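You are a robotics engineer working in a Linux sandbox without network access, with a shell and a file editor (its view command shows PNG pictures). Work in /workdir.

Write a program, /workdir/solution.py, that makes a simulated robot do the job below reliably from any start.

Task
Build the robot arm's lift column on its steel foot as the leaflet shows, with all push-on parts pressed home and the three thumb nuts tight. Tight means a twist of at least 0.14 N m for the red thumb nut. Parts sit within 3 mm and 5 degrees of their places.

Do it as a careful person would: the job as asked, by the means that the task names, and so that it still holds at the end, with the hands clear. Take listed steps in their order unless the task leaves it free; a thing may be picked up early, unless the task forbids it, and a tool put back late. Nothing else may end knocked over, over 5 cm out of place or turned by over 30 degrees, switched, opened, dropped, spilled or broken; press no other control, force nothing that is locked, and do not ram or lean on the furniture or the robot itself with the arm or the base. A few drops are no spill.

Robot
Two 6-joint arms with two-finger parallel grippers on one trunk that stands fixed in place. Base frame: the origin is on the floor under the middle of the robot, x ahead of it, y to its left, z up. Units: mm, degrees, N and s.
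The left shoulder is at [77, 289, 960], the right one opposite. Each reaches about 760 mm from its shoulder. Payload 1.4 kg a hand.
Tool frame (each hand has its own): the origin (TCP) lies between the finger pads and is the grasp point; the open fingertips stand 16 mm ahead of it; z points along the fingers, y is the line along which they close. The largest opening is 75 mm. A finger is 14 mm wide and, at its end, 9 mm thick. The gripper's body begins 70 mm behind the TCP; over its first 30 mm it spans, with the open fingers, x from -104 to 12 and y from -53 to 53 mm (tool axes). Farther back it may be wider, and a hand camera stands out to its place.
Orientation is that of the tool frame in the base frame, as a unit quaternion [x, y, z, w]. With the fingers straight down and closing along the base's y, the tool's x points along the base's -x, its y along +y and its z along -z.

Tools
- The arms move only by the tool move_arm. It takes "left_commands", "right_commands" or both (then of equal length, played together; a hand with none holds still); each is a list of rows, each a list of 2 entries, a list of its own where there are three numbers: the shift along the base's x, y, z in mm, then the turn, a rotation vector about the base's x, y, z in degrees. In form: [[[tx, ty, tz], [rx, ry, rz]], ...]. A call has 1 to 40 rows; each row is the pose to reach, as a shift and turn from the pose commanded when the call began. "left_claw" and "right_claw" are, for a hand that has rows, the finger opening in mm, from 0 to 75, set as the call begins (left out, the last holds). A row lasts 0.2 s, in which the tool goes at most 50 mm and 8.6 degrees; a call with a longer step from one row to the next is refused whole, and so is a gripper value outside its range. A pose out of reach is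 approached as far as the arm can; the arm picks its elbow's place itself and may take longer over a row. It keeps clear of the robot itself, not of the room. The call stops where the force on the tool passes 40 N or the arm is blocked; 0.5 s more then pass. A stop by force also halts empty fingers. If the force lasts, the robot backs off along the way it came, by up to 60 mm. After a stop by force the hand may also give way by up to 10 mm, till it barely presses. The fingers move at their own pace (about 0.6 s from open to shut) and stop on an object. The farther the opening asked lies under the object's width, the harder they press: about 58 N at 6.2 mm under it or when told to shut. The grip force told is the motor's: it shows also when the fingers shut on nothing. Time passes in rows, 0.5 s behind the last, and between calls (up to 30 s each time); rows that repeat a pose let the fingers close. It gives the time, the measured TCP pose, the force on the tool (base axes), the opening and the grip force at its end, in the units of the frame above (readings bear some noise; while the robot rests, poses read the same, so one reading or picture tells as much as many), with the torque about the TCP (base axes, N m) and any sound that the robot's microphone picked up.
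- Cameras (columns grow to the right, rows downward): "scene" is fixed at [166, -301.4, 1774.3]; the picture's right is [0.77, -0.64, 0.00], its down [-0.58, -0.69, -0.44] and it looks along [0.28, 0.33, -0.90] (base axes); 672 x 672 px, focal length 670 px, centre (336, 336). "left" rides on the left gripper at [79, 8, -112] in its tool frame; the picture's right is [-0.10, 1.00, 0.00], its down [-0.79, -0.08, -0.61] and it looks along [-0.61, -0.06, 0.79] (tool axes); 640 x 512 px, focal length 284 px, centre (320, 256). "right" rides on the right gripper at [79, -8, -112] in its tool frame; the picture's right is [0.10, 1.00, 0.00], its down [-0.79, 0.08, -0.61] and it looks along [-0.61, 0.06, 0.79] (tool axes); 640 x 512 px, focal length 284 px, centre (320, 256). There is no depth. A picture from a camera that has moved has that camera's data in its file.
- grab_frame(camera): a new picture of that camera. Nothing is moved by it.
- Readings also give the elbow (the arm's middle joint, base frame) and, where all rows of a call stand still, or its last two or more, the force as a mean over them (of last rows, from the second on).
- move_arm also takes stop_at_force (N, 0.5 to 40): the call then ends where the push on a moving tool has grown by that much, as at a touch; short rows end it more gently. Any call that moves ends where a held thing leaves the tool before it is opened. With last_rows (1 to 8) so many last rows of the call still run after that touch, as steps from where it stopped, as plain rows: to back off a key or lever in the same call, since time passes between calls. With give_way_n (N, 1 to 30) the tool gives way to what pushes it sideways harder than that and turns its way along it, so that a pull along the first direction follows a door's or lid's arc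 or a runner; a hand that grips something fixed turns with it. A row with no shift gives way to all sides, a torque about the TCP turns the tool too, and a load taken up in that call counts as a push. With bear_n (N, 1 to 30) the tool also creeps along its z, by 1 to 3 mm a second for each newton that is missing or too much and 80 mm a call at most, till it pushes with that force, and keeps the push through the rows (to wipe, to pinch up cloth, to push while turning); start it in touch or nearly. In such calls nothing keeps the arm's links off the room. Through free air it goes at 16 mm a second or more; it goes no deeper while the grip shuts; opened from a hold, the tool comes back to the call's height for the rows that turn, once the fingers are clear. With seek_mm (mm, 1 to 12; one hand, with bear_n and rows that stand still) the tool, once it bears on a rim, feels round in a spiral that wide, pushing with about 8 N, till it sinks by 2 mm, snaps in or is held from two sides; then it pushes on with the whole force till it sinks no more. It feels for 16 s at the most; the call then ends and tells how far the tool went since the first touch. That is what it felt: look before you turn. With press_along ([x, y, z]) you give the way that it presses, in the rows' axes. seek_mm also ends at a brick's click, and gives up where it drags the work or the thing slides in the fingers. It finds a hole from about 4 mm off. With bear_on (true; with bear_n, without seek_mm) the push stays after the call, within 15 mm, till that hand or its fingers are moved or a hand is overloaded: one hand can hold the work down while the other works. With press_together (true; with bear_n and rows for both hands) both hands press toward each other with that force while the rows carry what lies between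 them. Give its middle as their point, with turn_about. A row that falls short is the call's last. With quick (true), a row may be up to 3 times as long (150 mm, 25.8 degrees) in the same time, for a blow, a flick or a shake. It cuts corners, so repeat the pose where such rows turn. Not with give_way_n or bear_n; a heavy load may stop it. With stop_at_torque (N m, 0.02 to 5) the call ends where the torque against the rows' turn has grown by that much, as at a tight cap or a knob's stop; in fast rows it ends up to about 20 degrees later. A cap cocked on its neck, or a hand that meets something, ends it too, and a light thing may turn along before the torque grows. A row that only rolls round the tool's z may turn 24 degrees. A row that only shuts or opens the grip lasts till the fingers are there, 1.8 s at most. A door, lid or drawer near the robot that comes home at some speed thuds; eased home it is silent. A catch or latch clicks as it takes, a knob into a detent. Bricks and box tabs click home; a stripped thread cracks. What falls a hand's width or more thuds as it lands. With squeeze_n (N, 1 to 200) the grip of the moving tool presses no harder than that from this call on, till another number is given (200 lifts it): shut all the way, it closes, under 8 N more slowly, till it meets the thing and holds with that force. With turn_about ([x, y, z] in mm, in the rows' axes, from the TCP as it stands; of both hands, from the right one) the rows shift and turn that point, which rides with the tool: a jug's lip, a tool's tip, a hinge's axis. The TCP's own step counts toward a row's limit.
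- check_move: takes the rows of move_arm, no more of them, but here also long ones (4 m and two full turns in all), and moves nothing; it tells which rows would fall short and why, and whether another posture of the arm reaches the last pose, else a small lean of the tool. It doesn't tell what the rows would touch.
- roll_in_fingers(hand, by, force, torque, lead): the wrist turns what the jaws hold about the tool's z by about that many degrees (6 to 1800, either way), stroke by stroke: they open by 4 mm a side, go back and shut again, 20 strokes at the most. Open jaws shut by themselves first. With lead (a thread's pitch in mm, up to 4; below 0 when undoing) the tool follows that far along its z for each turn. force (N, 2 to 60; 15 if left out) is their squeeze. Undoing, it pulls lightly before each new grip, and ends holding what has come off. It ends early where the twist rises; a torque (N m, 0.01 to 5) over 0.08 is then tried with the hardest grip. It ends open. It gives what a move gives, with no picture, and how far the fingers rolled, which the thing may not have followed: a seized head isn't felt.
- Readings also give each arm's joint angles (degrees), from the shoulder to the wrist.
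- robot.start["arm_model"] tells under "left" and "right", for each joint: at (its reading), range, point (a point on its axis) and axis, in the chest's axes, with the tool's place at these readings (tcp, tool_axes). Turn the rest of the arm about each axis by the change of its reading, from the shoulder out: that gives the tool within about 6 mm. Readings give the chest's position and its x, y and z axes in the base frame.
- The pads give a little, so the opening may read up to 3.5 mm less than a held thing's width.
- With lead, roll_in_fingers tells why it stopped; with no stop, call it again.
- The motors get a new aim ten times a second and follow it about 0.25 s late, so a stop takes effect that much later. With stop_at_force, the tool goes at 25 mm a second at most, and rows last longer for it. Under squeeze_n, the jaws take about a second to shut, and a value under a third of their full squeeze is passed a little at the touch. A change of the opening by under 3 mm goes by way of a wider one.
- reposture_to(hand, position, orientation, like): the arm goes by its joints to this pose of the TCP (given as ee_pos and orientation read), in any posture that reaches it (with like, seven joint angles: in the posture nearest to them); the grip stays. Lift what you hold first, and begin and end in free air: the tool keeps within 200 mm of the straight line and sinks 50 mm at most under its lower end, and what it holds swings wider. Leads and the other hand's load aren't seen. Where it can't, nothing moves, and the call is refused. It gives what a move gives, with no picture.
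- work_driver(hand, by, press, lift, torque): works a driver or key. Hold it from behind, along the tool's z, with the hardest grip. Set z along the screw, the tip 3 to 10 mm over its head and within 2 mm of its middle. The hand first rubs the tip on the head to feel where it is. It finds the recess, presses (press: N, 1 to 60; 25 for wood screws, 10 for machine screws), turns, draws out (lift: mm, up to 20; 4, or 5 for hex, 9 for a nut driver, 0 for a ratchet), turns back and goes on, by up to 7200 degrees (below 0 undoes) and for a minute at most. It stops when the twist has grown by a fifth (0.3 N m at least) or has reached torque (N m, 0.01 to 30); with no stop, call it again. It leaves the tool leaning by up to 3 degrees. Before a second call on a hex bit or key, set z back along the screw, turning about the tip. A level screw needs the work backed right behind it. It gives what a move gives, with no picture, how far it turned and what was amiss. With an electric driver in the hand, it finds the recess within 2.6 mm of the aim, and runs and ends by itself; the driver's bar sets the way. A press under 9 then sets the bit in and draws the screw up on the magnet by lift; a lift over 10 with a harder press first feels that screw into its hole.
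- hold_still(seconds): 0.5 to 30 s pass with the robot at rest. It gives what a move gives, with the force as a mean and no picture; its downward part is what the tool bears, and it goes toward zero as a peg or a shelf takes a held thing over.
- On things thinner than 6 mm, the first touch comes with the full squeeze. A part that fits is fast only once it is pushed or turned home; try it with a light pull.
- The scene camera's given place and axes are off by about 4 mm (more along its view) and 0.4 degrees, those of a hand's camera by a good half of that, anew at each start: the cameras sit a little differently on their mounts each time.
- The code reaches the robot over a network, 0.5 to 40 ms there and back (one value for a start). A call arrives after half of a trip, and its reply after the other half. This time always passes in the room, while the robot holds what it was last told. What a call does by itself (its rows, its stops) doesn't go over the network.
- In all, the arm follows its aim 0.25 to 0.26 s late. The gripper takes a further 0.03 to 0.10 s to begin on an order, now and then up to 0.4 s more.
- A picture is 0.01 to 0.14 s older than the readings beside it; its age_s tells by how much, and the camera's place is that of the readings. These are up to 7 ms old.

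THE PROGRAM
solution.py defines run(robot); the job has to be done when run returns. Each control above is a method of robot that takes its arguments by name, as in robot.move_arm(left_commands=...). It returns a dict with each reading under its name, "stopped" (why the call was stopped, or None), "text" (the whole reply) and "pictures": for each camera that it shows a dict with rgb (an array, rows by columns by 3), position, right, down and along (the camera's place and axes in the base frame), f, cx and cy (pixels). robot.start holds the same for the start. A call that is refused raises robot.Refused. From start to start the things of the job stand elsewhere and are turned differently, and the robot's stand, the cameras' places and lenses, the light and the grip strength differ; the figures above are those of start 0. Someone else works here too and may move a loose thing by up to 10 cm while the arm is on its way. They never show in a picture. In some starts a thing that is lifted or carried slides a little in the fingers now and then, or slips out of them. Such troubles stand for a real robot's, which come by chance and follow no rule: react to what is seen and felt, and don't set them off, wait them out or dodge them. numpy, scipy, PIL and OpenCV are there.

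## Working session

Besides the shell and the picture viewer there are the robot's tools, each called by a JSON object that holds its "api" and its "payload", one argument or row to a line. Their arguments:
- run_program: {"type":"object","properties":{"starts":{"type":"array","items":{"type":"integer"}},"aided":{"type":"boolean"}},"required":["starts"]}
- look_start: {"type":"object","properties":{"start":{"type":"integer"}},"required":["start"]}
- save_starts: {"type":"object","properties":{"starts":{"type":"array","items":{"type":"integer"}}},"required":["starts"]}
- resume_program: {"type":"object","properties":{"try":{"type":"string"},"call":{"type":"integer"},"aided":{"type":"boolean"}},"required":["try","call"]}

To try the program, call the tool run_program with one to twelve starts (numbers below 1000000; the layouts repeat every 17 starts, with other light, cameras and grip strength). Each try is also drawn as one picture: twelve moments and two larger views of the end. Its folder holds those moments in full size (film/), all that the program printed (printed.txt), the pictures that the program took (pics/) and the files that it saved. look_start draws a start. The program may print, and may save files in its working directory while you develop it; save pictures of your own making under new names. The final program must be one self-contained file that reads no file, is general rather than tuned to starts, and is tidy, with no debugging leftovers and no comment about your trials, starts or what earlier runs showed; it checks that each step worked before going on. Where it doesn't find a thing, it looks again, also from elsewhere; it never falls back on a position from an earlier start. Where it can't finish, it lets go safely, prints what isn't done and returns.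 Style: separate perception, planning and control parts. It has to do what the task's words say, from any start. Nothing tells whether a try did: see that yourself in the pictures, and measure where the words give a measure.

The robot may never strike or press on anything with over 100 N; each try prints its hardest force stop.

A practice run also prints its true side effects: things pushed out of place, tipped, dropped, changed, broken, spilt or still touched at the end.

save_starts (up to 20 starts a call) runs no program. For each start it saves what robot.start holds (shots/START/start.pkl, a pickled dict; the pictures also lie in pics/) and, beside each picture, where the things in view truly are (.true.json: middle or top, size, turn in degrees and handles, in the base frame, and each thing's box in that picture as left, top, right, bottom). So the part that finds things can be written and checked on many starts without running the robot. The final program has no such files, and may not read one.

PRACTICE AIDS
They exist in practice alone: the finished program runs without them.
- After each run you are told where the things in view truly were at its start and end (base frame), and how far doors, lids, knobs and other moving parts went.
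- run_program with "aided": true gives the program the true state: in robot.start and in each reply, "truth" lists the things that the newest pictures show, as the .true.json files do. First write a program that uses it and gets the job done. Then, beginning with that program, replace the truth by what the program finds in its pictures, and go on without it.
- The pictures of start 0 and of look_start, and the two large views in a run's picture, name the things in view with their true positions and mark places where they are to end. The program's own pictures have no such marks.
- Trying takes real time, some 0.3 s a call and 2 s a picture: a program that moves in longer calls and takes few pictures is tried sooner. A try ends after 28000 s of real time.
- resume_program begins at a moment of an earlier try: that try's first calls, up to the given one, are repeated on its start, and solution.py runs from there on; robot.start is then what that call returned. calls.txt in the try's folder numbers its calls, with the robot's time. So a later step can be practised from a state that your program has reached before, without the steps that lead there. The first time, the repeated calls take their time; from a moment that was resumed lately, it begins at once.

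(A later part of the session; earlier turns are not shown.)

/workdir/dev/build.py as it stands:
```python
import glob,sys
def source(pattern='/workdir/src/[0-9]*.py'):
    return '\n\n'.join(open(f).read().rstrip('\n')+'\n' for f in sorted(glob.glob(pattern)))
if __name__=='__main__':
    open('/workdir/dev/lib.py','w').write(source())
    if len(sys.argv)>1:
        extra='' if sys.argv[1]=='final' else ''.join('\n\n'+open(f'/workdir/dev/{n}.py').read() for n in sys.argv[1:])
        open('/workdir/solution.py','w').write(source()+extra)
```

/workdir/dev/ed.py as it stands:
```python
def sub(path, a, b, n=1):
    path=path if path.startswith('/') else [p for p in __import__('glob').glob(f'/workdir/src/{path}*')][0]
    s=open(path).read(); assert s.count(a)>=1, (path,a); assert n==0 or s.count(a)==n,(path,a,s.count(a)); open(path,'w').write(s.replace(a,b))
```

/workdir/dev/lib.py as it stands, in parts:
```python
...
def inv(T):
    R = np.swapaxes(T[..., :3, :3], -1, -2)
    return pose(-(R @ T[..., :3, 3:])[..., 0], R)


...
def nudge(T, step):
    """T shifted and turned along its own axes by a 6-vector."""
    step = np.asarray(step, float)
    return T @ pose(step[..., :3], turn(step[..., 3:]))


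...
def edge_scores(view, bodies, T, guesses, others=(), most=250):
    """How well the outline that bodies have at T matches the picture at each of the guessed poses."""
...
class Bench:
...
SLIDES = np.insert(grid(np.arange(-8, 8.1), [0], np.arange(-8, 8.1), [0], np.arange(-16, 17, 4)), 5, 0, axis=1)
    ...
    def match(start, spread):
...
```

View /workdir/tmp/a.png

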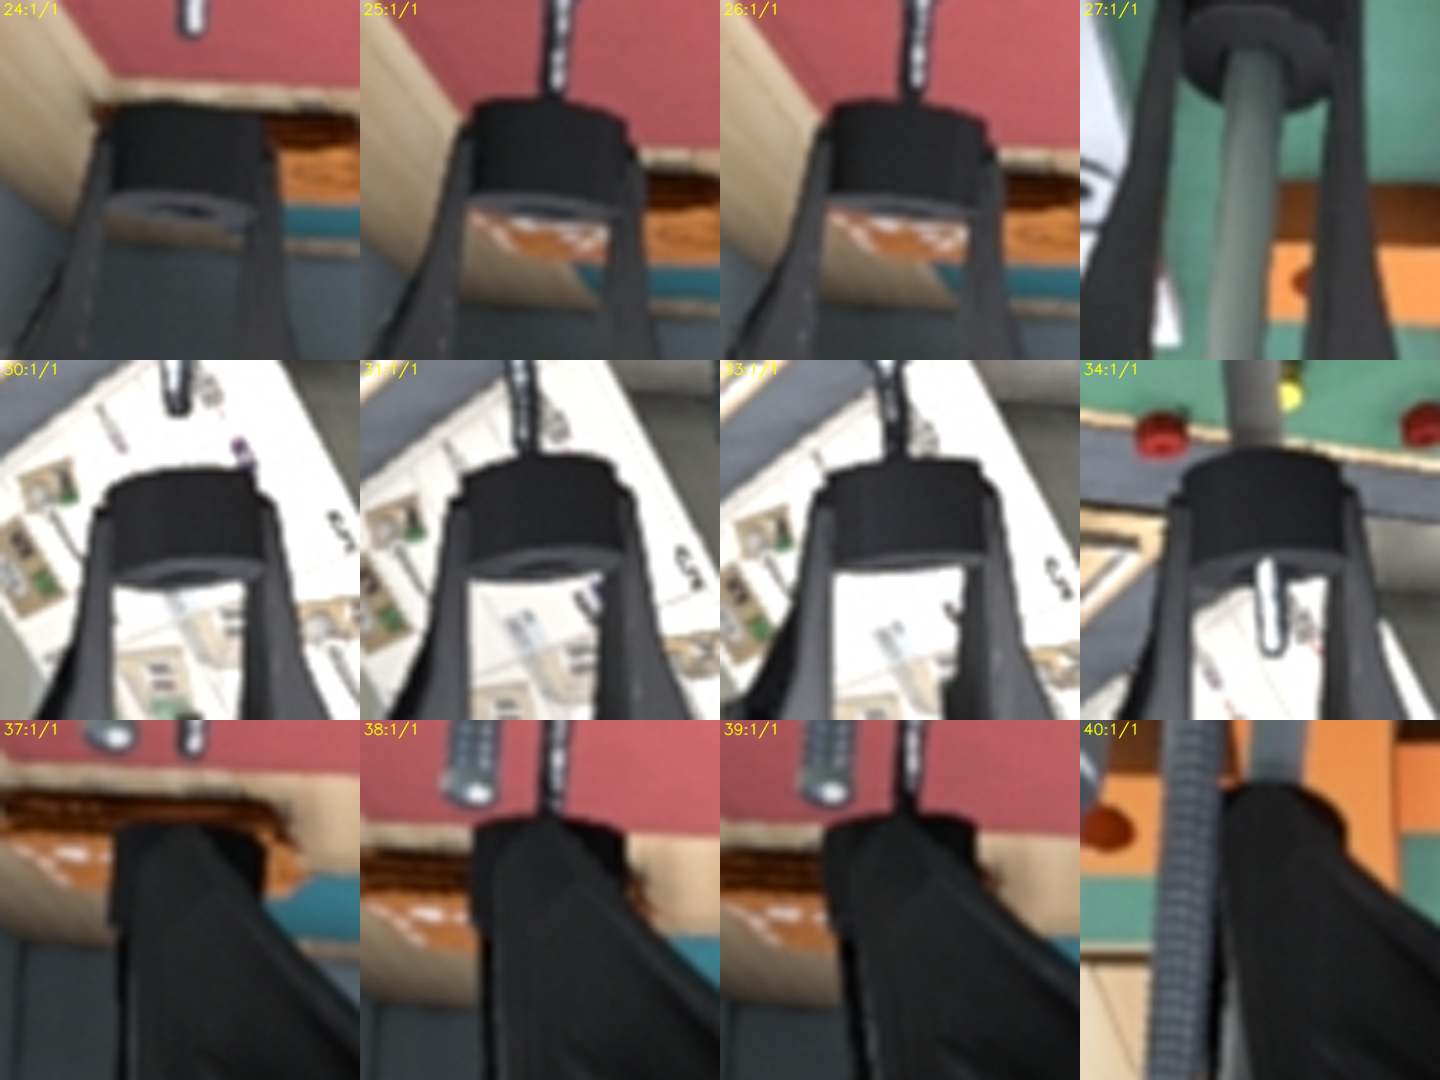

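```bash
cd /workdir/dev; python - <<'EOF'
from ed import sub
sub('49','''    slides = nudge(expected @ pads, SLIDES) @ inv(pads)
    scores = sum(edge_scores(view, bodies, firm.pose, slides, others, 150) for view in views)
    slid = match(slides[(scores * (1 - (SLIDES ** 2 / [900, 1, 900, 1, 3000, 1]).sum(1))).argmax()], (2, 0.8, 2, 0.4, 4))
''','''    large = max(kind.radius, kind.height) > 33
    slides = SLIDES[large | (SLIDES[:, 4] == 0)]
    guesses = nudge(expected @ pads, slides) @ inv(pads)
    scores = sum(edge_scores(view, bodies, firm.pose, guesses, others, 150) for view in views)
    scores *= 1 - (slides ** 2 / [900, 1, 900, 1, 3000, 1]).sum(1)
    slid = match(guesses[scores.argmax()], (2, 0.8, 2, 0.4, 3 if large else 0.7))
''')
sub('49','''    slid since. The first view is the holding hand's own; a second tells how far from that the part is."""''','''    slid since. The first view is the holding hand's own; a second tells how far from that the part is.
    Only of a large part do the pictures tell whether it has tipped between the pads."""''')
import json
A=[0,2,3,13,14,18]; B=[4,5,6,7,11,12]
cfg={"steps":[0,0]}
for s,l in {55:A,56:A,52:A,67:A,57:B,58:B,63:B,59:[13,15],60:[13,16],61:[4,5,6,7,8,9]}.items(): cfg[str(s)]={"list":l,"until":520}
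json.dump(cfg,open('cfg.json','w'))
EOF
python build.py devkit exp11; cat > mon.sh <<'EOF'
while true; do echo $(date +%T) $(free -m | awk '/Mem/{print $3,$7}') $(ps -eo rss,pcpu,comm | awk '/python/{n++; m+=$1; c+=$2} END{print n,m/1024,c}'); sleep 30; done
EOF
(nohup sh mon.sh > ../tmp/mon.txt 2>&1 &)
```

```text
(no output)
```

{"api": "run_program", "payload": {
  "starts": [55,56,52,67,57,58,63,59,60,61],
  "aided": true
}}

```text
start 55: the program ran to its end; ended at 330 s after 182 calls; force stops 0; side effects: none; picture: runs/026_start55/film.png
truly, at the start (base frame, mm): column foot middle [352.0, -32.0, 838.0], turned -92.0 degrees; stepper motor middle [478.0, 51.0, 772.0], turned -91.0 degrees; orange carriage middle [309.0, 162.0, 751.0], turned 0.0 degrees; blue micro servo middle [480.0, -202.0, 758.0], turned 62.0 degrees; white top plate middle [504.0, 264.0, 749.0], turned -3.0 degrees; red-sealed ball bearing middle [400.0, -248.0, 746.0], turned -107.0 degrees; black bump stop middle [233.0, -108.0, 750.0], turned 153.0 degrees; flanged rod bearing middle [288.0, -195.0, 760.0], turned 48.0 degrees; black bump stop middle [236.0, -6.0, 750.0], turned 148.0 degrees; flanged rod bearing middle [275.0, -269.0, 760.0], turned -90.0 degrees; black bump stop middle [515.0, -284.0, 750.0], turned 51.0 degrees; blue shaft coupler middle [428.0, -346.0, 754.0], turned 44.0 degrees; threaded spindle middle [493.0, -95.0, 815.0], turned -90.0 degrees; limit switch module middle [571.0, -327.0, 755.0], turned -72.0 degrees; yellow pinion middle [312.0, -328.0, 749.0], turned 165.0 degrees; purple hand wheel middle [643.0, -344.0, 752.0], turned -163.0 degrees
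truly, at the end (base frame, mm): column foot middle [352.0, -32.0, 838.0], turned -92.0 degrees; stepper motor middle [343.0, -32.0, 780.0], turned -92.0 degrees; orange carriage middle [309.0, 162.0, 751.0], turned 0.0 degrees; blue micro servo middle [480.0, -202.0, 758.0], turned 62.0 degrees; white top plate middle [376.0, -33.0, 924.0], turned -92.0 degrees; red-sealed ball bearing middle [347.0, -32.0, 931.0], turned -78.0 degrees; black bump stop middle [233.0, -108.0, 750.0], turned 153.0 degrees; flanged rod bearing middle [288.0, -195.0, 760.0], turned 48.0 degrees; black bump stop middle [236.0, -6.0, 750.0], turned 148.0 degrees; flanged rod bearing middle [275.0, -269.0, 760.0], turned -90.0 degrees; black bump stop middle [515.0, -284.0, 750.0], turned 51.0 degrees; flanged rod bearing middle [226.0, -337.0, 760.0], turned 155.0 degrees; blue shaft coupler middle [347.0, -32.0, 810.0], turned -157.0 degrees; threaded spindle middle [347.0, -32.0, 881.0], turned -74.0 degrees; limit switch module middle [571.0, -327.0, 755.0], turned -72.0 degrees; yellow pinion middle [312.0, -328.0, 749.0], turned 165.0 degrees

start 56: the program ran to its end; ended at 357 s after 212 calls; force stops 0; side effects: lift knob is still touched; picture: runs/026_start56/film.png
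truly, at the start (base frame, mm): column foot middle [378.0, -66.0, 838.0], turned 93.0 degrees; stepper motor middle [418.0, -281.0, 772.0], turned 159.0 degrees; orange carriage middle [347.0, 179.0, 751.0], turned 109.0 degrees; blue micro servo middle [487.0, -245.0, 758.0], turned -156.0 degrees; white top plate middle [519.0, 185.0, 749.0], turned -90.0 degrees; red-sealed ball bearing middle [468.0, -194.0, 746.0], turned -81.0 degrees; black bump stop middle [357.0, -355.0, 750.0], turned -6.0 degrees; flanged rod bearing middle [367.0, 52.0, 760.0], turned 176.0 degrees; black bump stop middle [547.0, -197.0, 750.0], turned 130.0 degrees; flanged rod bearing middle [550.0, -343.0, 760.0], turned -108.0 degrees; black bump stop middle [283.0, -368.0, 750.0], turned 167.0 degrees; flanged rod bearing middle [466.0, -343.0, 760.0], turned 85.0 degrees; blue shaft coupler middle [298.0, -241.0, 754.0], turned 13.0 degrees; threaded spindle middle [543.0, -95.0, 815.0], turned -90.0 degrees; limit switch module middle [357.0, -283.0, 755.0], turned 83.0 degrees; yellow pinion middle [519.0, -292.0, 749.0], turned 58.0 degrees
truly, at the end (base frame, mm): column foot middle [378.0, -66.0, 838.0], turned 93.0 degrees; stepper motor middle [386.0, -66.0, 780.0], turned 93.0 degrees; orange carriage middle [347.0, 179.0, 751.0], turned 109.0 degrees; blue micro servo middle [487.0, -245.0, 758.0], turned -156.0 degrees; white top plate middle [355.0, -69.0, 924.0], turned 93.0 degrees; red-sealed ball bearing middle [384.0, -67.0, 931.0], turned -114.0 degrees; black bump stop middle [357.0, -355.0, 750.0], turned -6.0 degrees; flanged rod bearing middle [367.0, 52.0, 760.0], turned 176.0 degrees; black bump stop middle [547.0, -197.0, 750.0], turned 130.0 degrees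; flanged rod bearing middle [550.0, -343.0, 760.0], turned -108.0 degrees; black bump stop middle [283.0, -368.0, 750.0], turned 167.0 degrees; flanged rod bearing middle [466.0, -343.0, 760.0], turned 85.0 degrees; blue shaft coupler middle [383.0, -67.0, 811.0], turned 10.0 degrees; threaded spindle middle [384.0, -67.0, 881.0], turned -85.0 degrees; limit switch module middle [357.0, -283.0, 755.0], turned 83.0 degrees; yellow pinion middle [519.0, -292.0, 749.0], turned 58.0 degrees

start 52: the program ran to its end; ended at 355 s after 229 calls; force stops 0; side effects: lift knob is still touched; picture: runs/026_start52/film.png
truly, at the start (base frame, mm): column foot middle [352.0, -16.0, 838.0], turned -87.0 degrees; stepper motor middle [503.0, 81.0, 772.0], turned -90.0 degrees; orange carriage middle [316.0, 212.0, 751.0], turned 165.0 degrees; blue micro servo middle [446.0, -291.0, 758.0], turned 83.0 degrees; white top plate middle [481.0, 240.0, 749.0], turned -90.0 degrees; red-sealed ball bearing middle [438.0, -201.0, 746.0], turned 16.0 degrees; black bump stop middle [499.0, -261.0, 750.0], turned -119.0 degrees; flanged rod bearing middle [331.0, -187.0, 760.0], turned 14.0 degrees; black bump stop middle [235.0, 86.0, 750.0], turned 79.0 degrees; flanged rod bearing middle [312.0, -305.0, 760.0], turned -38.0 degrees; black bump stop middle [439.0, -148.0, 750.0], turned 143.0 degrees; flanged rod bearing middle [243.0, -297.0, 760.0], turned 5.0 degrees; blue shaft coupler middle [257.0, -243.0, 754.0], turned -141.0 degrees; threaded spindle middle [493.0, -45.0, 815.0], turned -90.0 degrees; limit switch module middle [239.0, -64.0, 755.0], turned 16.0 degrees; yellow pinion middle [504.0, -204.0, 749.0], turned 81.0 degrees
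truly, at the end (base frame, mm): column foot middle [352.0, -16.0, 838.0], turned -87.0 degrees; stepper motor middle [344.0, -17.0, 780.0], turned -86.0 degrees; orange carriage middle [316.0, 212.0, 751.0], turned 165.0 degrees; blue micro servo middle [446.0, -291.0, 758.0], turned 83.0 degrees; white top plate middle [377.0, -16.0, 924.0], turned -87.0 degrees; red-sealed ball bearing middle [348.0, -17.0, 931.0], turned 3.0 degrees; black bump stop middle [499.0, -261.0, 750.0], turned -119.0 degrees; flanged rod bearing middle [331.0, -187.0, 760.0], turned 14.0 degrees; black bump stop middle [235.0, 86.0, 750.0], turned 79.0 degrees; flanged rod bearing middle [312.0, -305.0, 760.0], turned -38.0 degrees; black bump stop middle [439.0, -148.0, 750.0], turned 143.0 degrees; flanged rod bearing middle [243.0, -297.0, 760.0], turned 5.0 degrees; blue shaft coupler middle [348.0, -17.0, 811.0], turned -83.0 degrees; threaded spindle middle [348.0, -17.0, 881.0], turned -81.0 degrees; limit switch module middle [239.0, -64.0, 755.0], turned 16.0 degrees; yellow pinion middle [504.0, -204.0, 749.0], turned 81.0 degrees

start 67: the program ran to its end; ended at 409 s after 243 calls; force stops 0; side effects: none; picture: runs/026_start67/film.png
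truly, at the start (base frame, mm): column foot middle [365.0, -29.0, 838.0], turned -88.0 degrees; stepper motor middle [554.0, -220.0, 772.0], turned 16.0 degrees; orange carriage middle [329.0, 189.0, 751.0], turned -51.0 degrees; blue micro servo middle [600.0, -308.0, 758.0], turned 165.0 degrees; white top plate middle [510.0, 176.0, 749.0], turned -89.0 degrees; red-sealed ball bearing middle [561.0, -144.0, 746.0], turned -101.0 degrees; black bump stop middle [323.0, -272.0, 750.0], turned -125.0 degrees; flanged rod bearing middle [269.0, -209.0, 760.0], turned 147.0 degrees; black bump stop middle [459.0, -313.0, 750.0], turned -79.0 degrees; flanged rod bearing middle [488.0, -121.0, 760.0], turned 136.0 degrees; black bump stop middle [535.0, -355.0, 750.0], turned 75.0 degrees; flanged rod bearing middle [430.0, -200.0, 760.0], turned -90.0 degrees; blue shaft coupler middle [375.0, -228.0, 754.0], turned -75.0 degrees; threaded spindle middle [543.0, -95.0, 815.0], turned -90.0 degrees; limit switch module middle [444.0, -358.0, 755.0], turned -49.0 degrees; yellow pinion middle [518.0, -300.0, 749.0], turned -17.0 degrees
truly, at the end (base frame, mm): column foot middle [365.0, -29.0, 838.0], turned -88.0 degrees; stepper motor middle [356.0, -29.0, 780.0], turned -89.0 degrees; orange carriage middle [329.0, 189.0, 751.0], turned -51.0 degrees; blue micro servo middle [600.0, -308.0, 758.0], turned 165.0 degrees; white top plate middle [388.0, -28.0, 924.0], turned -88.0 degrees; red-sealed ball bearing middle [359.0, -30.0, 931.0], turned -133.0 degrees; black bump stop middle [323.0, -272.0, 750.0], turned -125.0 degrees; flanged rod bearing middle [269.0, -209.0, 760.0], turned 147.0 degrees; black bump stop middle [459.0, -313.0, 750.0], turned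 -79.0 degrees; flanged rod bearing middle [488.0, -121.0, 760.0], turned 136.0 degrees; black bump stop middle [535.0, -355.0, 750.0], turned 75.0 degrees; flanged rod bearing middle [430.0, -200.0, 760.0], turned -90.0 degrees; blue shaft coupler middle [359.0, -29.0, 810.0], turned 136.0 degrees; threaded spindle middle [359.0, -29.0, 881.0], turned -73.0 degrees; limit switch module middle [444.0, -358.0, 755.0], turned -49.0 degrees; yellow pinion middle [518.0, -300.0, 749.0], turned -17.0 degrees

start 57: the program ran to its end; ended at 282 s after 131 calls; force stops 0; side effects: none; picture: runs/026_start57/film.png
truly, at the start (base frame, mm): column foot middle [405.0, 110.0, 838.0], turned -90.0 degrees; stepper motor middle [526.0, 45.0, 772.0], turned 130.0 degrees; orange carriage middle [419.0, 304.0, 751.0], turned -91.0 degrees; blue micro servo middle [412.0, -222.0, 758.0], turned 137.0 degrees; white top plate middle [567.0, 273.0, 749.0], turned -92.0 degrees; red-sealed ball bearing middle [425.0, -33.0, 746.0], turned 57.0 degrees; black bump stop middle [585.0, -91.0, 750.0], turned 135.0 degrees; flanged rod bearing middle [727.0, -213.0, 760.0], turned -154.0 degrees; black bump stop middle [351.0, -51.0, 750.0], turned 5.0 degrees; flanged rod bearing middle [557.0, 140.0, 760.0], turned 21.0 degrees; black bump stop middle [355.0, -216.0, 750.0], turned -174.0 degrees; flanged rod bearing middle [481.0, -80.0, 760.0], turned -145.0 degrees; blue shaft coupler middle [511.0, -216.0, 754.0], turned 33.0 degrees; threaded spindle middle [593.0, 5.0, 815.0], turned -90.0 degrees; limit switch module middle [510.0, -169.0, 755.0], turned 142.0 degrees; yellow pinion middle [558.0, -209.0, 749.0], turned -162.0 degrees
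truly, at the end (base frame, mm): column foot middle [405.0, 110.0, 838.0], turned -90.0 degrees; stepper motor middle [526.0, 45.0, 772.0], turned 130.0 degrees; orange carriage middle [363.0, 300.0, 751.0], turned -87.0 degrees; blue micro servo middle [412.0, -222.0, 758.0], turned 137.0 degrees; white top plate middle [567.0, 273.0, 749.0], turned -92.0 degrees; red-sealed ball bearing middle [425.0, -33.0, 746.0], turned 57.0 degrees; black bump stop middle [400.0, 168.0, 825.0], turned 154.0 degrees; flanged rod bearing middle [727.0, -213.0, 760.0], turned -154.0 degrees; black bump stop middle [458.0, 110.0, 825.0], turned -143.0 degrees; flanged rod bearing middle [557.0, 140.0, 760.0], turned 21.0 degrees; black bump stop middle [400.0, 52.0, 825.0], turned -131.0 degrees; flanged rod bearing middle [481.0, -80.0, 760.0], turned -145.0 degrees; blue shaft coupler middle [511.0, -216.0, 754.0], turned 33.0 degrees; threaded spindle middle [593.0, 5.0, 815.0], turned -90.0 degrees; limit switch module middle [510.0, -169.0, 755.0], turned 142.0 degrees; yellow pinion middle [558.0, -209.0, 749.0], turned -162.0 degrees

start 58: the program ran to its end; ended at 528 s after 254 calls; force stops 0; side effects: none; picture: runs/026_start58/film.png
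truly, at the start (base frame, mm): column foot middle [467.0, 21.0, 838.0], turned -94.0 degrees; stepper motor middle [597.0, 87.0, 772.0], turned 73.0 degrees; orange carriage middle [373.0, 237.0, 751.0], turned 132.0 degrees; blue micro servo middle [453.0, -122.0, 758.0], turned -34.0 degrees; white top plate middle [555.0, 277.0, 749.0], turned 96.0 degrees; red-sealed ball bearing middle [438.0, -240.0, 746.0], turned -13.0 degrees; black bump stop middle [436.0, -316.0, 750.0], turned -158.0 degrees; flanged rod bearing middle [568.0, -247.0, 760.0], turned 61.0 degrees; black bump stop middle [338.0, -97.0, 750.0], turned 66.0 degrees; flanged rod bearing middle [388.0, -242.0, 760.0], turned 51.0 degrees; black bump stop middle [345.0, 16.0, 750.0], turned -137.0 degrees; flanged rod bearing middle [565.0, -147.0, 760.0], turned -108.0 degrees; blue shaft coupler middle [510.0, -245.0, 754.0], turned -106.0 degrees; threaded spindle middle [593.0, -45.0, 815.0], turned -90.0 degrees; limit switch module middle [355.0, 66.0, 755.0], turned -51.0 degrees; yellow pinion middle [514.0, -113.0, 749.0], turned -55.0 degrees
truly, at the end (base frame, mm): column foot middle [467.0, 21.0, 838.0], turned -94.0 degrees; stepper motor middle [597.0, 87.0, 772.0], turned 73.0 degrees; orange carriage middle [470.0, 20.0, 842.0], turned -95.0 degrees; blue micro servo middle [411.0, 25.0, 857.0], turned -95.0 degrees; white top plate middle [555.0, 277.0, 749.0], turned 96.0 degrees; red-sealed ball bearing middle [438.0, -240.0, 746.0], turned -13.0 degrees; flanged rod bearing middle [568.0, -247.0, 760.0], turned 61.0 degrees; flanged rod bearing middle [388.0, -242.0, 760.0], turned 51.0 degrees; black bump stop middle [458.0, -36.0, 825.0], turned -146.0 degrees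; flanged rod bearing middle [565.0, -147.0, 760.0], turned -108.0 degrees; blue shaft coupler middle [510.0, -245.0, 754.0], turned -106.0 degrees; threaded spindle middle [593.0, -45.0, 815.0], turned -90.0 degrees; limit switch module middle [355.0, 66.0, 755.0], turned -51.0 degrees; yellow pinion middle [411.0, 25.0, 876.0], turned -76.0 degrees; purple hand wheel middle [689.0, -212.0, 752.0], turned 21.0 degrees; red thumb nut middle [530.0, 148.0, 748.0], turned 128.0 degrees

start 63: the program ran to its end; ended at 361 s after 198 calls; force stops 0; side effects: none; picture: runs/026_start63/film.png
truly, at the start (base frame, mm): column foot middle [366.0, 93.0, 838.0], turned 91.0 degrees; stepper motor middle [542.0, 110.0, 772.0], turned -82.0 degrees; orange carriage middle [382.0, 289.0, 751.0], turned -91.0 degrees; blue micro servo middle [353.0, -68.0, 758.0], turned -2.0 degrees; white top plate middle [526.0, 286.0, 749.0], turned -91.0 degrees; red-sealed ball bearing middle [304.0, -83.0, 746.0], turned -63.0 degrees; black bump stop middle [353.0, -123.0, 750.0], turned -78.0 degrees; flanged rod bearing middle [399.0, -57.0, 760.0], turned 164.0 degrees; black bump stop middle [275.0, -170.0, 750.0], turned -13.0 degrees; flanged rod bearing middle [538.0, -177.0, 760.0], turned -163.0 degrees; black bump stop middle [550.0, -256.0, 750.0], turned 20.0 degrees; flanged rod bearing middle [370.0, -209.0, 760.0], turned -159.0 degrees; blue shaft coupler middle [479.0, -226.0, 754.0], turned -123.0 degrees; threaded spindle middle [543.0, 5.0, 815.0], turned -90.0 degrees; limit switch module middle [475.0, 15.0, 755.0], turned 157.0 degrees; yellow pinion middle [420.0, -250.0, 749.0], turned 107.0 degrees
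truly, at the end (base frame, mm): column foot middle [366.0, 93.0, 838.0], turned 91.0 degrees; stepper motor middle [542.0, 110.0, 772.0], turned -82.0 degrees; orange carriage middle [361.0, 93.0, 842.0], turned 91.0 degrees; blue micro servo middle [420.0, 94.0, 857.0], turned 91.0 degrees; white top plate middle [526.0, 286.0, 749.0], turned -91.0 degrees; red-sealed ball bearing middle [304.0, -83.0, 746.0], turned -63.0 degrees; black bump stop middle [370.0, 151.0, 825.0], turned -24.0 degrees; flanged rod bearing middle [399.0, -57.0, 760.0], turned 164.0 degrees; black bump stop middle [313.0, 92.0, 825.0], turned 60.0 degrees; flanged rod bearing middle [538.0, -177.0, 760.0], turned -163.0 degrees; black bump stop middle [371.0, 35.0, 825.0], turned 28.0 degrees; flanged rod bearing middle [317.0, -193.0, 760.0], turned -159.0 degrees; blue shaft coupler middle [479.0, -226.0, 754.0], turned -123.0 degrees; threaded spindle middle [543.0, 5.0, 815.0], turned -90.0 degrees; limit switch module middle [475.0, 15.0, 755.0], turned 157.0 degrees; yellow pinion middle [420.0, 94.0, 875.0], turned 150.0 degrees

start 59: the program ran to its end; ended at 311 s after 139 calls; force stops 0; side effects: none; picture: runs/026_start59/film.png
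truly, at the start (base frame, mm): column foot middle [448.0, 60.0, 838.0], turned -90.0 degrees; stepper motor middle [590.0, 143.0, 772.0], turned -88.0 degrees; orange carriage middle [377.0, 274.0, 751.0], turned -26.0 degrees; blue micro servo middle [396.0, -183.0, 758.0], turned 56.0 degrees; white top plate middle [581.0, 292.0, 749.0], turned -84.0 degrees; red-sealed ball bearing middle [451.0, -221.0, 746.0], turned -105.0 degrees; black bump stop middle [334.0, 100.0, 750.0], turned -3.0 degrees; flanged rod bearing middle [615.0, -218.0, 760.0], turned -68.0 degrees; black bump stop middle [356.0, -105.0, 750.0], turned -40.0 degrees; flanged rod bearing middle [543.0, -78.0, 760.0], turned 42.0 degrees; black bump stop middle [466.0, -269.0, 750.0], turned -88.0 degrees; flanged rod bearing middle [416.0, -76.0, 760.0], turned 168.0 degrees; blue shaft coupler middle [598.0, -98.0, 754.0], turned 13.0 degrees; threaded spindle middle [593.0, 5.0, 815.0], turned -90.0 degrees; limit switch module middle [529.0, -136.0, 755.0], turned -14.0 degrees; yellow pinion middle [597.0, -270.0, 748.0], turned -167.0 degrees
truly, at the end (base frame, mm): column foot middle [449.0, 61.0, 838.0], turned -90.0 degrees; stepper motor middle [590.0, 143.0, 772.0], turned -88.0 degrees; orange carriage middle [377.0, 274.0, 751.0], turned -26.0 degrees; blue micro servo middle [396.0, -183.0, 758.0], turned 56.0 degrees; white top plate middle [472.0, 62.0, 924.0], turned -90.0 degrees; red-sealed ball bearing middle [451.0, -221.0, 746.0], turned -105.0 degrees; black bump stop middle [334.0, 100.0, 750.0], turned -3.0 degrees; flanged rod bearing middle [615.0, -218.0, 760.0], turned -68.0 degrees; black bump stop middle [356.0, -105.0, 750.0], turned -40.0 degrees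; flanged rod bearing middle [543.0, -78.0, 760.0], turned 42.0 degrees; black bump stop middle [466.0, -269.0, 750.0], turned -88.0 degrees; flanged rod bearing middle [416.0, -76.0, 760.0], turned 168.0 degrees; blue shaft coupler middle [598.0, -98.0, 754.0], turned 13.0 degrees; threaded spindle middle [593.0, 5.0, 815.0], turned -90.0 degrees; limit switch module middle [529.0, -136.0, 755.0], turned -14.0 degrees; yellow pinion middle [597.0, -270.0, 748.0], turned -167.0 degrees

start 60: the program ran to its end; ended at 341 s after 128 calls; force stops 0; side effects: none; picture: runs/026_start60/film.png
truly, at the start (base frame, mm): column foot middle [353.0, 175.0, 838.0], turned -89.0 degrees; stepper motor middle [503.0, 236.0, 772.0], turned -97.0 degrees; orange carriage middle [286.0, 376.0, 751.0], turned -110.0 degrees; blue micro servo middle [291.0, 52.0, 758.0], turned -130.0 degrees; white top plate middle [456.0, 364.0, 749.0], turned -100.0 degrees; red-sealed ball bearing middle [482.0, 168.0, 746.0], turned -2.0 degrees; black bump stop middle [253.0, -90.0, 750.0], turned 172.0 degrees; flanged rod bearing middle [617.0, -100.0, 760.0], turned 57.0 degrees; black bump stop middle [384.0, -150.0, 750.0], turned -87.0 degrees; flanged rod bearing middle [397.0, 36.0, 760.0], turned 45.0 degrees; black bump stop middle [310.0, -107.0, 750.0], turned 37.0 degrees; flanged rod bearing middle [240.0, 172.0, 760.0], turned -175.0 degrees; blue shaft coupler middle [432.0, -55.0, 754.0], turned -87.0 degrees; threaded spindle middle [493.0, 105.0, 815.0], turned -90.0 degrees; limit switch module middle [235.0, 123.0, 755.0], turned 144.0 degrees; yellow pinion middle [520.0, -110.0, 749.0], turned 176.0 degrees
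truly, at the end (base frame, mm): column foot middle [363.0, 160.0, 838.0], turned -81.0 degrees; stepper motor middle [503.0, 236.0, 772.0], turned -97.0 degrees; orange carriage middle [286.0, 376.0, 751.0], turned -110.0 degrees; blue micro servo middle [291.0, 52.0, 758.0], turned -130.0 degrees; white top plate middle [387.0, 164.0, 924.0], turned -81.0 degrees; red-sealed ball bearing middle [482.0, 168.0, 746.0], turned -2.0 degrees; black bump stop middle [253.0, -90.0, 750.0], turned 172.0 degrees; flanged rod bearing middle [617.0, -100.0, 760.0], turned 57.0 degrees; black bump stop middle [384.0, -150.0, 750.0], turned -87.0 degrees; flanged rod bearing middle [397.0, 36.0, 760.0], turned 45.0 degrees; black bump stop middle [310.0, -107.0, 750.0], turned 37.0 degrees; flanged rod bearing middle [240.0, 172.0, 760.0], turned -175.0 degrees; blue shaft coupler middle [432.0, -55.0, 754.0], turned -87.0 degrees; threaded spindle middle [493.0, 105.0, 815.0], turned -90.0 degrees; limit switch module middle [235.0, 123.0, 755.0], turned 144.0 degrees; yellow pinion middle [520.0, -110.0, 749.0], turned 176.0 degrees

start 61: the program ran to its end; ended at 339 s after 194 calls; force stops 0; side effects: none; picture: runs/026_start61/film.png
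truly, at the start (base frame, mm): column foot middle [348.0, 10.0, 838.0], turned -90.0 degrees; stepper motor middle [481.0, 181.0, 772.0], turned -96.0 degrees; orange carriage middle [300.0, 227.0, 751.0], turned -79.0 degrees; blue micro servo middle [468.0, 68.0, 758.0], turned 80.0 degrees; white top plate middle [570.0, 306.0, 749.0], turned 4.0 degrees; red-sealed ball bearing middle [516.0, -95.0, 746.0], turned 104.0 degrees; black bump stop middle [422.0, 180.0, 750.0], turned -178.0 degrees; flanged rod bearing middle [429.0, -126.0, 760.0], turned 47.0 degrees; black bump stop middle [364.0, -120.0, 750.0], turned 176.0 degrees; flanged rod bearing middle [408.0, -196.0, 760.0], turned 87.0 degrees; black bump stop middle [518.0, -296.0, 750.0], turned 144.0 degrees; flanged rod bearing middle [280.0, -229.0, 760.0], turned -116.0 degrees; blue shaft coupler middle [310.0, -154.0, 754.0], turned 158.0 degrees; threaded spindle middle [493.0, -45.0, 815.0], turned -90.0 degrees; limit switch module middle [474.0, -203.0, 755.0], turned -8.0 degrees; yellow pinion middle [239.0, -73.0, 749.0], turned 36.0 degrees
truly, at the end (base frame, mm): column foot middle [348.0, 10.0, 838.0], turned -90.0 degrees; stepper motor middle [481.0, 181.0, 772.0], turned -96.0 degrees; orange carriage middle [351.0, 11.0, 842.0], turned -90.0 degrees; blue micro servo middle [468.0, 68.0, 758.0], turned 80.0 degrees; white top plate middle [570.0, 306.0, 749.0], turned 4.0 degrees; red-sealed ball bearing middle [516.0, -95.0, 746.0], turned 104.0 degrees; flanged rod bearing middle [401.0, 10.0, 853.0], turned 31.0 degrees; black bump stop middle [343.0, -48.0, 825.0], turned 171.0 degrees; flanged rod bearing middle [343.0, -48.0, 853.0], turned 116.0 degrees; black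 bump stop middle [401.0, 10.0, 825.0], turned 151.0 degrees; flanged rod bearing middle [280.0, -229.0, 760.0], turned -116.0 degrees; blue shaft coupler middle [310.0, -154.0, 754.0], turned 158.0 degrees; threaded spindle middle [493.0, -45.0, 815.0], turned -90.0 degrees; limit switch module middle [474.0, -203.0, 755.0], turned -8.0 degrees; yellow pinion middle [239.0, -73.0, 749.0], turned 36.0 degrees; purple hand wheel middle [418.0, -312.0, 752.0], turned 57.0 degrees
```

```bash
cd /workdir/dev; awk 'NR%4==0' ../tmp/mon.txt; for s in 55 56 52 67 57 58 63 59 60 61; do echo "## $s"; grep -E "^==|ERR|TROUBLE|seen at|CUT|TOUCH|plan " ../runs/026_start$s/log.txt | sed -E 's/ +/ /g; s/call [0-9]+//; s/.*(seen at|TROUBLE)/ \1/; s/grip \([^)]*\)//; s/stroke 0//; s/drop 0//; s/heading.*//; s/merit/m/; s/\.0\b//g' | tr -d '\n' | sed 's/==/\n==/g' | cut -c1-420; echo; done
```

```text
13:30:07 661 3325 9 543.727 44.8
13:32:08 2791 1195 21 3089.55 174.9
13:34:08 3322 664 21 3620.14 178.1
13:36:08 3329 658 21 3594.48 152.5
13:38:08 3442 544 21 3714.12 136.9
13:40:09 2923 1063 19 3061.4 111.2
13:42:09 1700 2287 10 1622.12 76.2
13:44:09 1158 2828 5 941.703 60.5
13:46:09 632 3354 3 359.961 50.3
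13:48:09 365 3622 1 16.2969 0.6
## 55

== 0 stepper motor (0, 0, 8)  t 79.1 cpu 31 plan True right m 15.2 tilt -21  4.6 drop 6   seen at 0.07 0.51 truth ([0.3 -0.5],[0 60],0,0)
== 2 shaft coupler (0, 0, 56)  t 123.2 cpu 43 plan True right m 29.5 tilt -15  18.7    seen at -0.28 0.85 snap truth ([0.2 -1],[0 25],0,0)
== 3 spindle (0, 0, 69)  t 168.1 cpu 50 plan True right m 32.4 tilt 16  8    seen at 0.08 0.91 snap truth ([0.2 -1],[0 139],0,0)
== 13 top plate (0, 0, 175)  t 208.8 cpu 56 plan True left m 31.4 tilt 16  36.3    seen at 0.35 0.65 truth ([0.2 0],[0 14],0,0)
== 14 ball bearing (0, 0, 185)  t 251.4 cpu 62 plan True right m 31.1 tilt 16  23 drop 3   seen at 0.06 0.77 truth ([0.2 0],[0 8],0,0)
== 18 hand wheel (0, 0, 196)  t 284.4 cpu 67 plan True right m 31.3 tilt 32  29    seen at 3.8 0.76 snap truth ()
== 99 end  t 330.3

## 56

== 0 stepper motor (0, 0, 8)  t 76.5 cpu 53 plan True right m 21.7 tilt -15  4.6 drop 6   TROUBLE Trouble('there is no free way') fit_part:2123>run:1834>travel:1635 plan True right m 19.1 tilt 0  4.6    seen at -0.45 0.87 truth ([-0.4 0.5],[0 60],0,0)
== 2 shaft coupler (0, 0, 56)  t 143.1 cpu 68 plan True right m 31.7 tilt -5  18.7    seen at 0.18 0.92 snap truth ([-0.3 0],[0 25],0,0)
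== 3 spindle (0, 0, 69)  t 181.6 cpu 74 plan True right m 31.9 tilt 24  8    seen at 0.26 0.91 snap truth ([-0.3 0],[0 139],0,0)
== 13 top plate (0, 0, 175)  t 217 cpu 79 plan True left m 28.3 tilt 16  36.3    seen at 0.24 0.63 truth ([-0.3 -0.9],[0 14],1,0)
== 14 ball bearing (0, 0, 185)  t 265.2 cpu 87 plan True right m 30.4 tilt 8  23 drop 3   seen at 1.78 0.84 truth ([-1.3 0.1],[0 11],0,6)
== 18 hand wheel (0, 0, 196)  t 301.1 cpu 93 plan True right m 32.3 tilt 16  29    seen at 4.3 0.80 snap truth () seen at 4.2 0.80 truth () seen at 4.2 0.78 truth ()ERR Failure("it won't go home") run:2265>fit_part:2123>run:1854 t 356.8

## 52

== 0 stepper motor (0, 0, 8)  t 74.9 cpu 26 plan True left m 22.4 tilt 56  42    seen at -0.16 0.68 truth ([-0.5 -0.5],[0 60],0,0)
== 2 shaft coupler (0, 0, 56)  t 128.7 cpu 34 plan True right m 27.3 tilt -26  18.7    seen at 0.10 0.92 snap truth ([-0.3 0],[0 25],0,0)
== 3 spindle (0, 0, 69)  t 170 cpu 41 plan True right m 32.3 tilt 16  8    seen at 0.19 0.90 snap truth ([0.7 -0],[0 139],0,0)
== 13 top plate (0, 0, 175)  t 210.2 cpu 46 plan True left m 31 tilt 24  36.3    seen at 0.28 0.68 truth ([1.3 -0],[0 14],0,0)
== 14 ball bearing (0, 0, 185)  t 259.9 cpu 55 plan True right m 30.5 tilt 16  23 drop 3   seen at 1.27 0.86 truth ([0.7 -0],[0 11],0,6)
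== 18 hand wheel (0, 0, 196)  t 294.6 cpu 62 plan True right m 29.2 tilt 24  29    seen at 4.4 0.80 snap truth () seen at 4.2 0.78 truth () seen at 4.2 0.77 truth ()ERR Failure("it won't go home") run:2265>fit_part:2123>run:1854 t 355.1

## 67

== 0 stepper motor (0, 0, 8)  t 70 cpu 26 plan True right m 18.2 tilt -21  4.6 drop 6   TROUBLE Trouble("it doesn't find its way in") fit_part:2123>run:1839>work_on:1906>pass_gate:1920 plan True right m 15.2 tilt -21  4.6 drop 6   seen at 0.11 0.51 truth ([-0.3 -0.5],[0 60],-1,0)
== 2 shaft coupler (0, 0, 56)  t 241.2 cpu 54 plan True right m 27.9 tilt -21  18.7    seen at -0.32 0.74 snap truth ([-0.2 -1],[0 25],0,0)
== 3 spindle (0, 0, 69)  t 289.8 cpu 61 plan True right m 31.9 tilt 24  8    seen at 0.31 0.89 snap truth ([-0.2 -1],[0 139],0,0)
== 13 top plate (0, 0, 175)  t 332.2 cpu 68 plan True left m 30.6 tilt 24  36.3    seen at 0.09 0.69 truth ([-0.2 -1],[0 14],0,0)
== 14 ball bearing (0, 0, 185)  t 375.6 cpu 76 plan True right m 29.3 tilt 16  23 drop 3   seen at 0.24 0.80 truth ([0.8 -1],[0 8],0,0)
== 18 hand wheel (0, 0, 196)  t 409 cpu 81ERR Failure('it is out of reach') run:2265>fit_part:2119 t 409

## 57

== 4 bump stop (0, 58, 75)  t 98.3 cpu 54 plan True left m 28.3 tilt -21  27.8    seen at -0.15 0.92 truth ([0 -0],[0 16],0,0)
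== 5 bump stop (58, 0, 75)  t 164.3 cpu 62 plan True right m 28.2 tilt -21  27.8    seen at 0.30 0.87 truth ([-0 0],[0 16],0,0)
== 6 bump stop (-58, 0, 75)  t 213.2 cpu 70 plan True left m 27.7 tilt 45  27.8 drop 30   seen at -0.09 0.87 truth ([0 0],[0 16],0,0)
== 7 carriage (0, 0, 91)  t 264.5 cpu 78 plan True left m 30.7 tilt 32  30    TROUBLE Trouble("it isn't where it was") fit_part:2121>pick:2060>lose:2049ERR Failure("it can't be found") run:2265>fit_part:2116>stock:2107 t 281.5

## 58

== 4 bump stop (0, 58, 75)  t 210.9 cpu 94 plan True right m 27.7 tilt 32  27.8 drop 45   seen at 0.26 0.87 truth ([0.3 0.1],[0 16],0,0)
== 5 bump stop (58, 0, 75)  t 277.9 cpu 101 plan True right m 27.8 tilt 45  27.8 drop 30   seen at 0.25 0.81 truth ([-0.5 -0],[0 16],0,0)
== 6 bump stop (-58, 0, 75)  t 327 cpu 111 plan True right m 26.8 tilt 51  27.8 drop 15   seen at 0.02 0.84 truth ([0.1 1],[0 16],0,0)
== 7 carriage (0, 0, 91)  t 371.1 cpu 119 plan True left m 24.4 tilt -10  36.3 drop 45   seen at 0.25 0.93 truth ([0.9 0.1],[0 18],0,0)
== 11 servo (0, -52, 99)  t 423.6 cpu 135 plan True left m 30.4 tilt 24  12    seen at -1.22 0.79 truth ([-1.1 0.8],[0 32],-1,0)
== 12 pinion (0, -52, 126)  t 469.8 cpu 141 plan True right m 30.7 tilt 16  23.4    seen at -0.00 0.75 truth ([-0.1 0.9],[1 15],0,0)
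== 99 end  t 528.4

## 63

== 4 bump stop (0, 58, 75)  t 83.6 cpu 34 plan True right m 28.7 tilt -21  27.8    seen at 1.38 0.86 truth ([-0.1 0],[0 16],0,0)
== 5 bump stop (58, 0, 75)  t 126.6 cpu 44 plan True left m 28.4 tilt 16  27.8 drop 60   seen at -0.37 0.86 truth ([-0.1 -0],[0 16],0,0)
== 6 bump stop (-58, 0, 75)  t 174.6 cpu 54 plan True right m 28 tilt 16  27.8 drop 60   seen at -0.74 0.92 truth ([-0.1 1],[0 16],0,0)
== 7 carriage (0, 0, 91)  t 212 cpu 62 plan True left m 26.8 tilt 8  36.3 drop 45   seen at 0.06 0.89 truth ([0 -0],[0 18],0,0)
== 11 servo (0, -52, 99)  t 261.4 cpu 73 plan True right m 30.3 tilt 24  12    seen at -1.03 0.85 truth ([0 1],[0 32],0,0)
== 12 pinion (0, -52, 126)  t 308.2 cpu 79 plan True right m 30.6 tilt 24  23.4    seen at -0.82 0.23 snap truth ([0.1 3],[0 13],0,0)
== 99 end  t 360.6

## 59

== 13 top plate (0, 0, 175)  t 80.7 cpu 32 plan True left m 31.3 tilt 24  36.3    seen at -0.08 0.67 truth ([1 -1],[0 14],0,0)
== 15 thumb nut (0, 58, 185)  t 123.2 cpu 39 plan True left m 24.9 tilt 32  21.4  stroke 120  seen at 0.56 0.88 truth ()
== 99 end  t 310.5

## 60

== 13 top plate (0, 0, 175)  t 76.5 cpu 32 plan True left m 32.4 tilt 8  36.3    seen at 0.16 0.72 truth ([-0.6 0],[0 14],0,0)
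== 16 thumb nut (58, 0, 185)  t 115.7 cpu 39 plan True left m 27.3 tilt 0  21.4  stroke 156 ERR Failure("it doesn't get tight") run:2265>fit_part:2123>run:1839>work_on:1907>finish:2029 t 340.9

## 61

== 4 bump stop (0, 58, 75)  t 66.4 cpu 25 plan True right m 27.9 tilt 16  27.8 drop 60   seen at -0.31 0.97 truth ([0 -1],[0 16],0,0)
== 5 bump stop (58, 0, 75)  t 107 cpu 33 plan True right m 28.1 tilt 8  27.8 drop 60   seen at -0.16 0.84 truth ([0 0],[0 16],0,0)
== 6 bump stop (-58, 0, 75)  t 147.1 cpu 42 plan True left m 27.6 tilt 32  27.8 drop 45   seen at 0.24 0.82 truth ([-0 0],[0 16],0,0)
== 7 carriage (0, 0, 91)  t 191.2 cpu 53 plan True left m 27.4 tilt 16  36.3 drop 45   seen at 0.00 0.92 truth ([-1 0],[0 18],0,0)
== 8 rod bearing (0, 58, 93)  t 231.3 cpu 62 plan True right m 29.3 tilt 39  18.6    seen at -0.47 0.80 truth ([0 -0],[0 36],0,0)
== 9 rod bearing (58, 0, 93)  t 279.9 cpu 69 plan True right m 28.7 tilt 32  18.6    seen at -0.10 0.67 truth ([0 0],[0 36],0,0)
== 99 end  t 338.9
```

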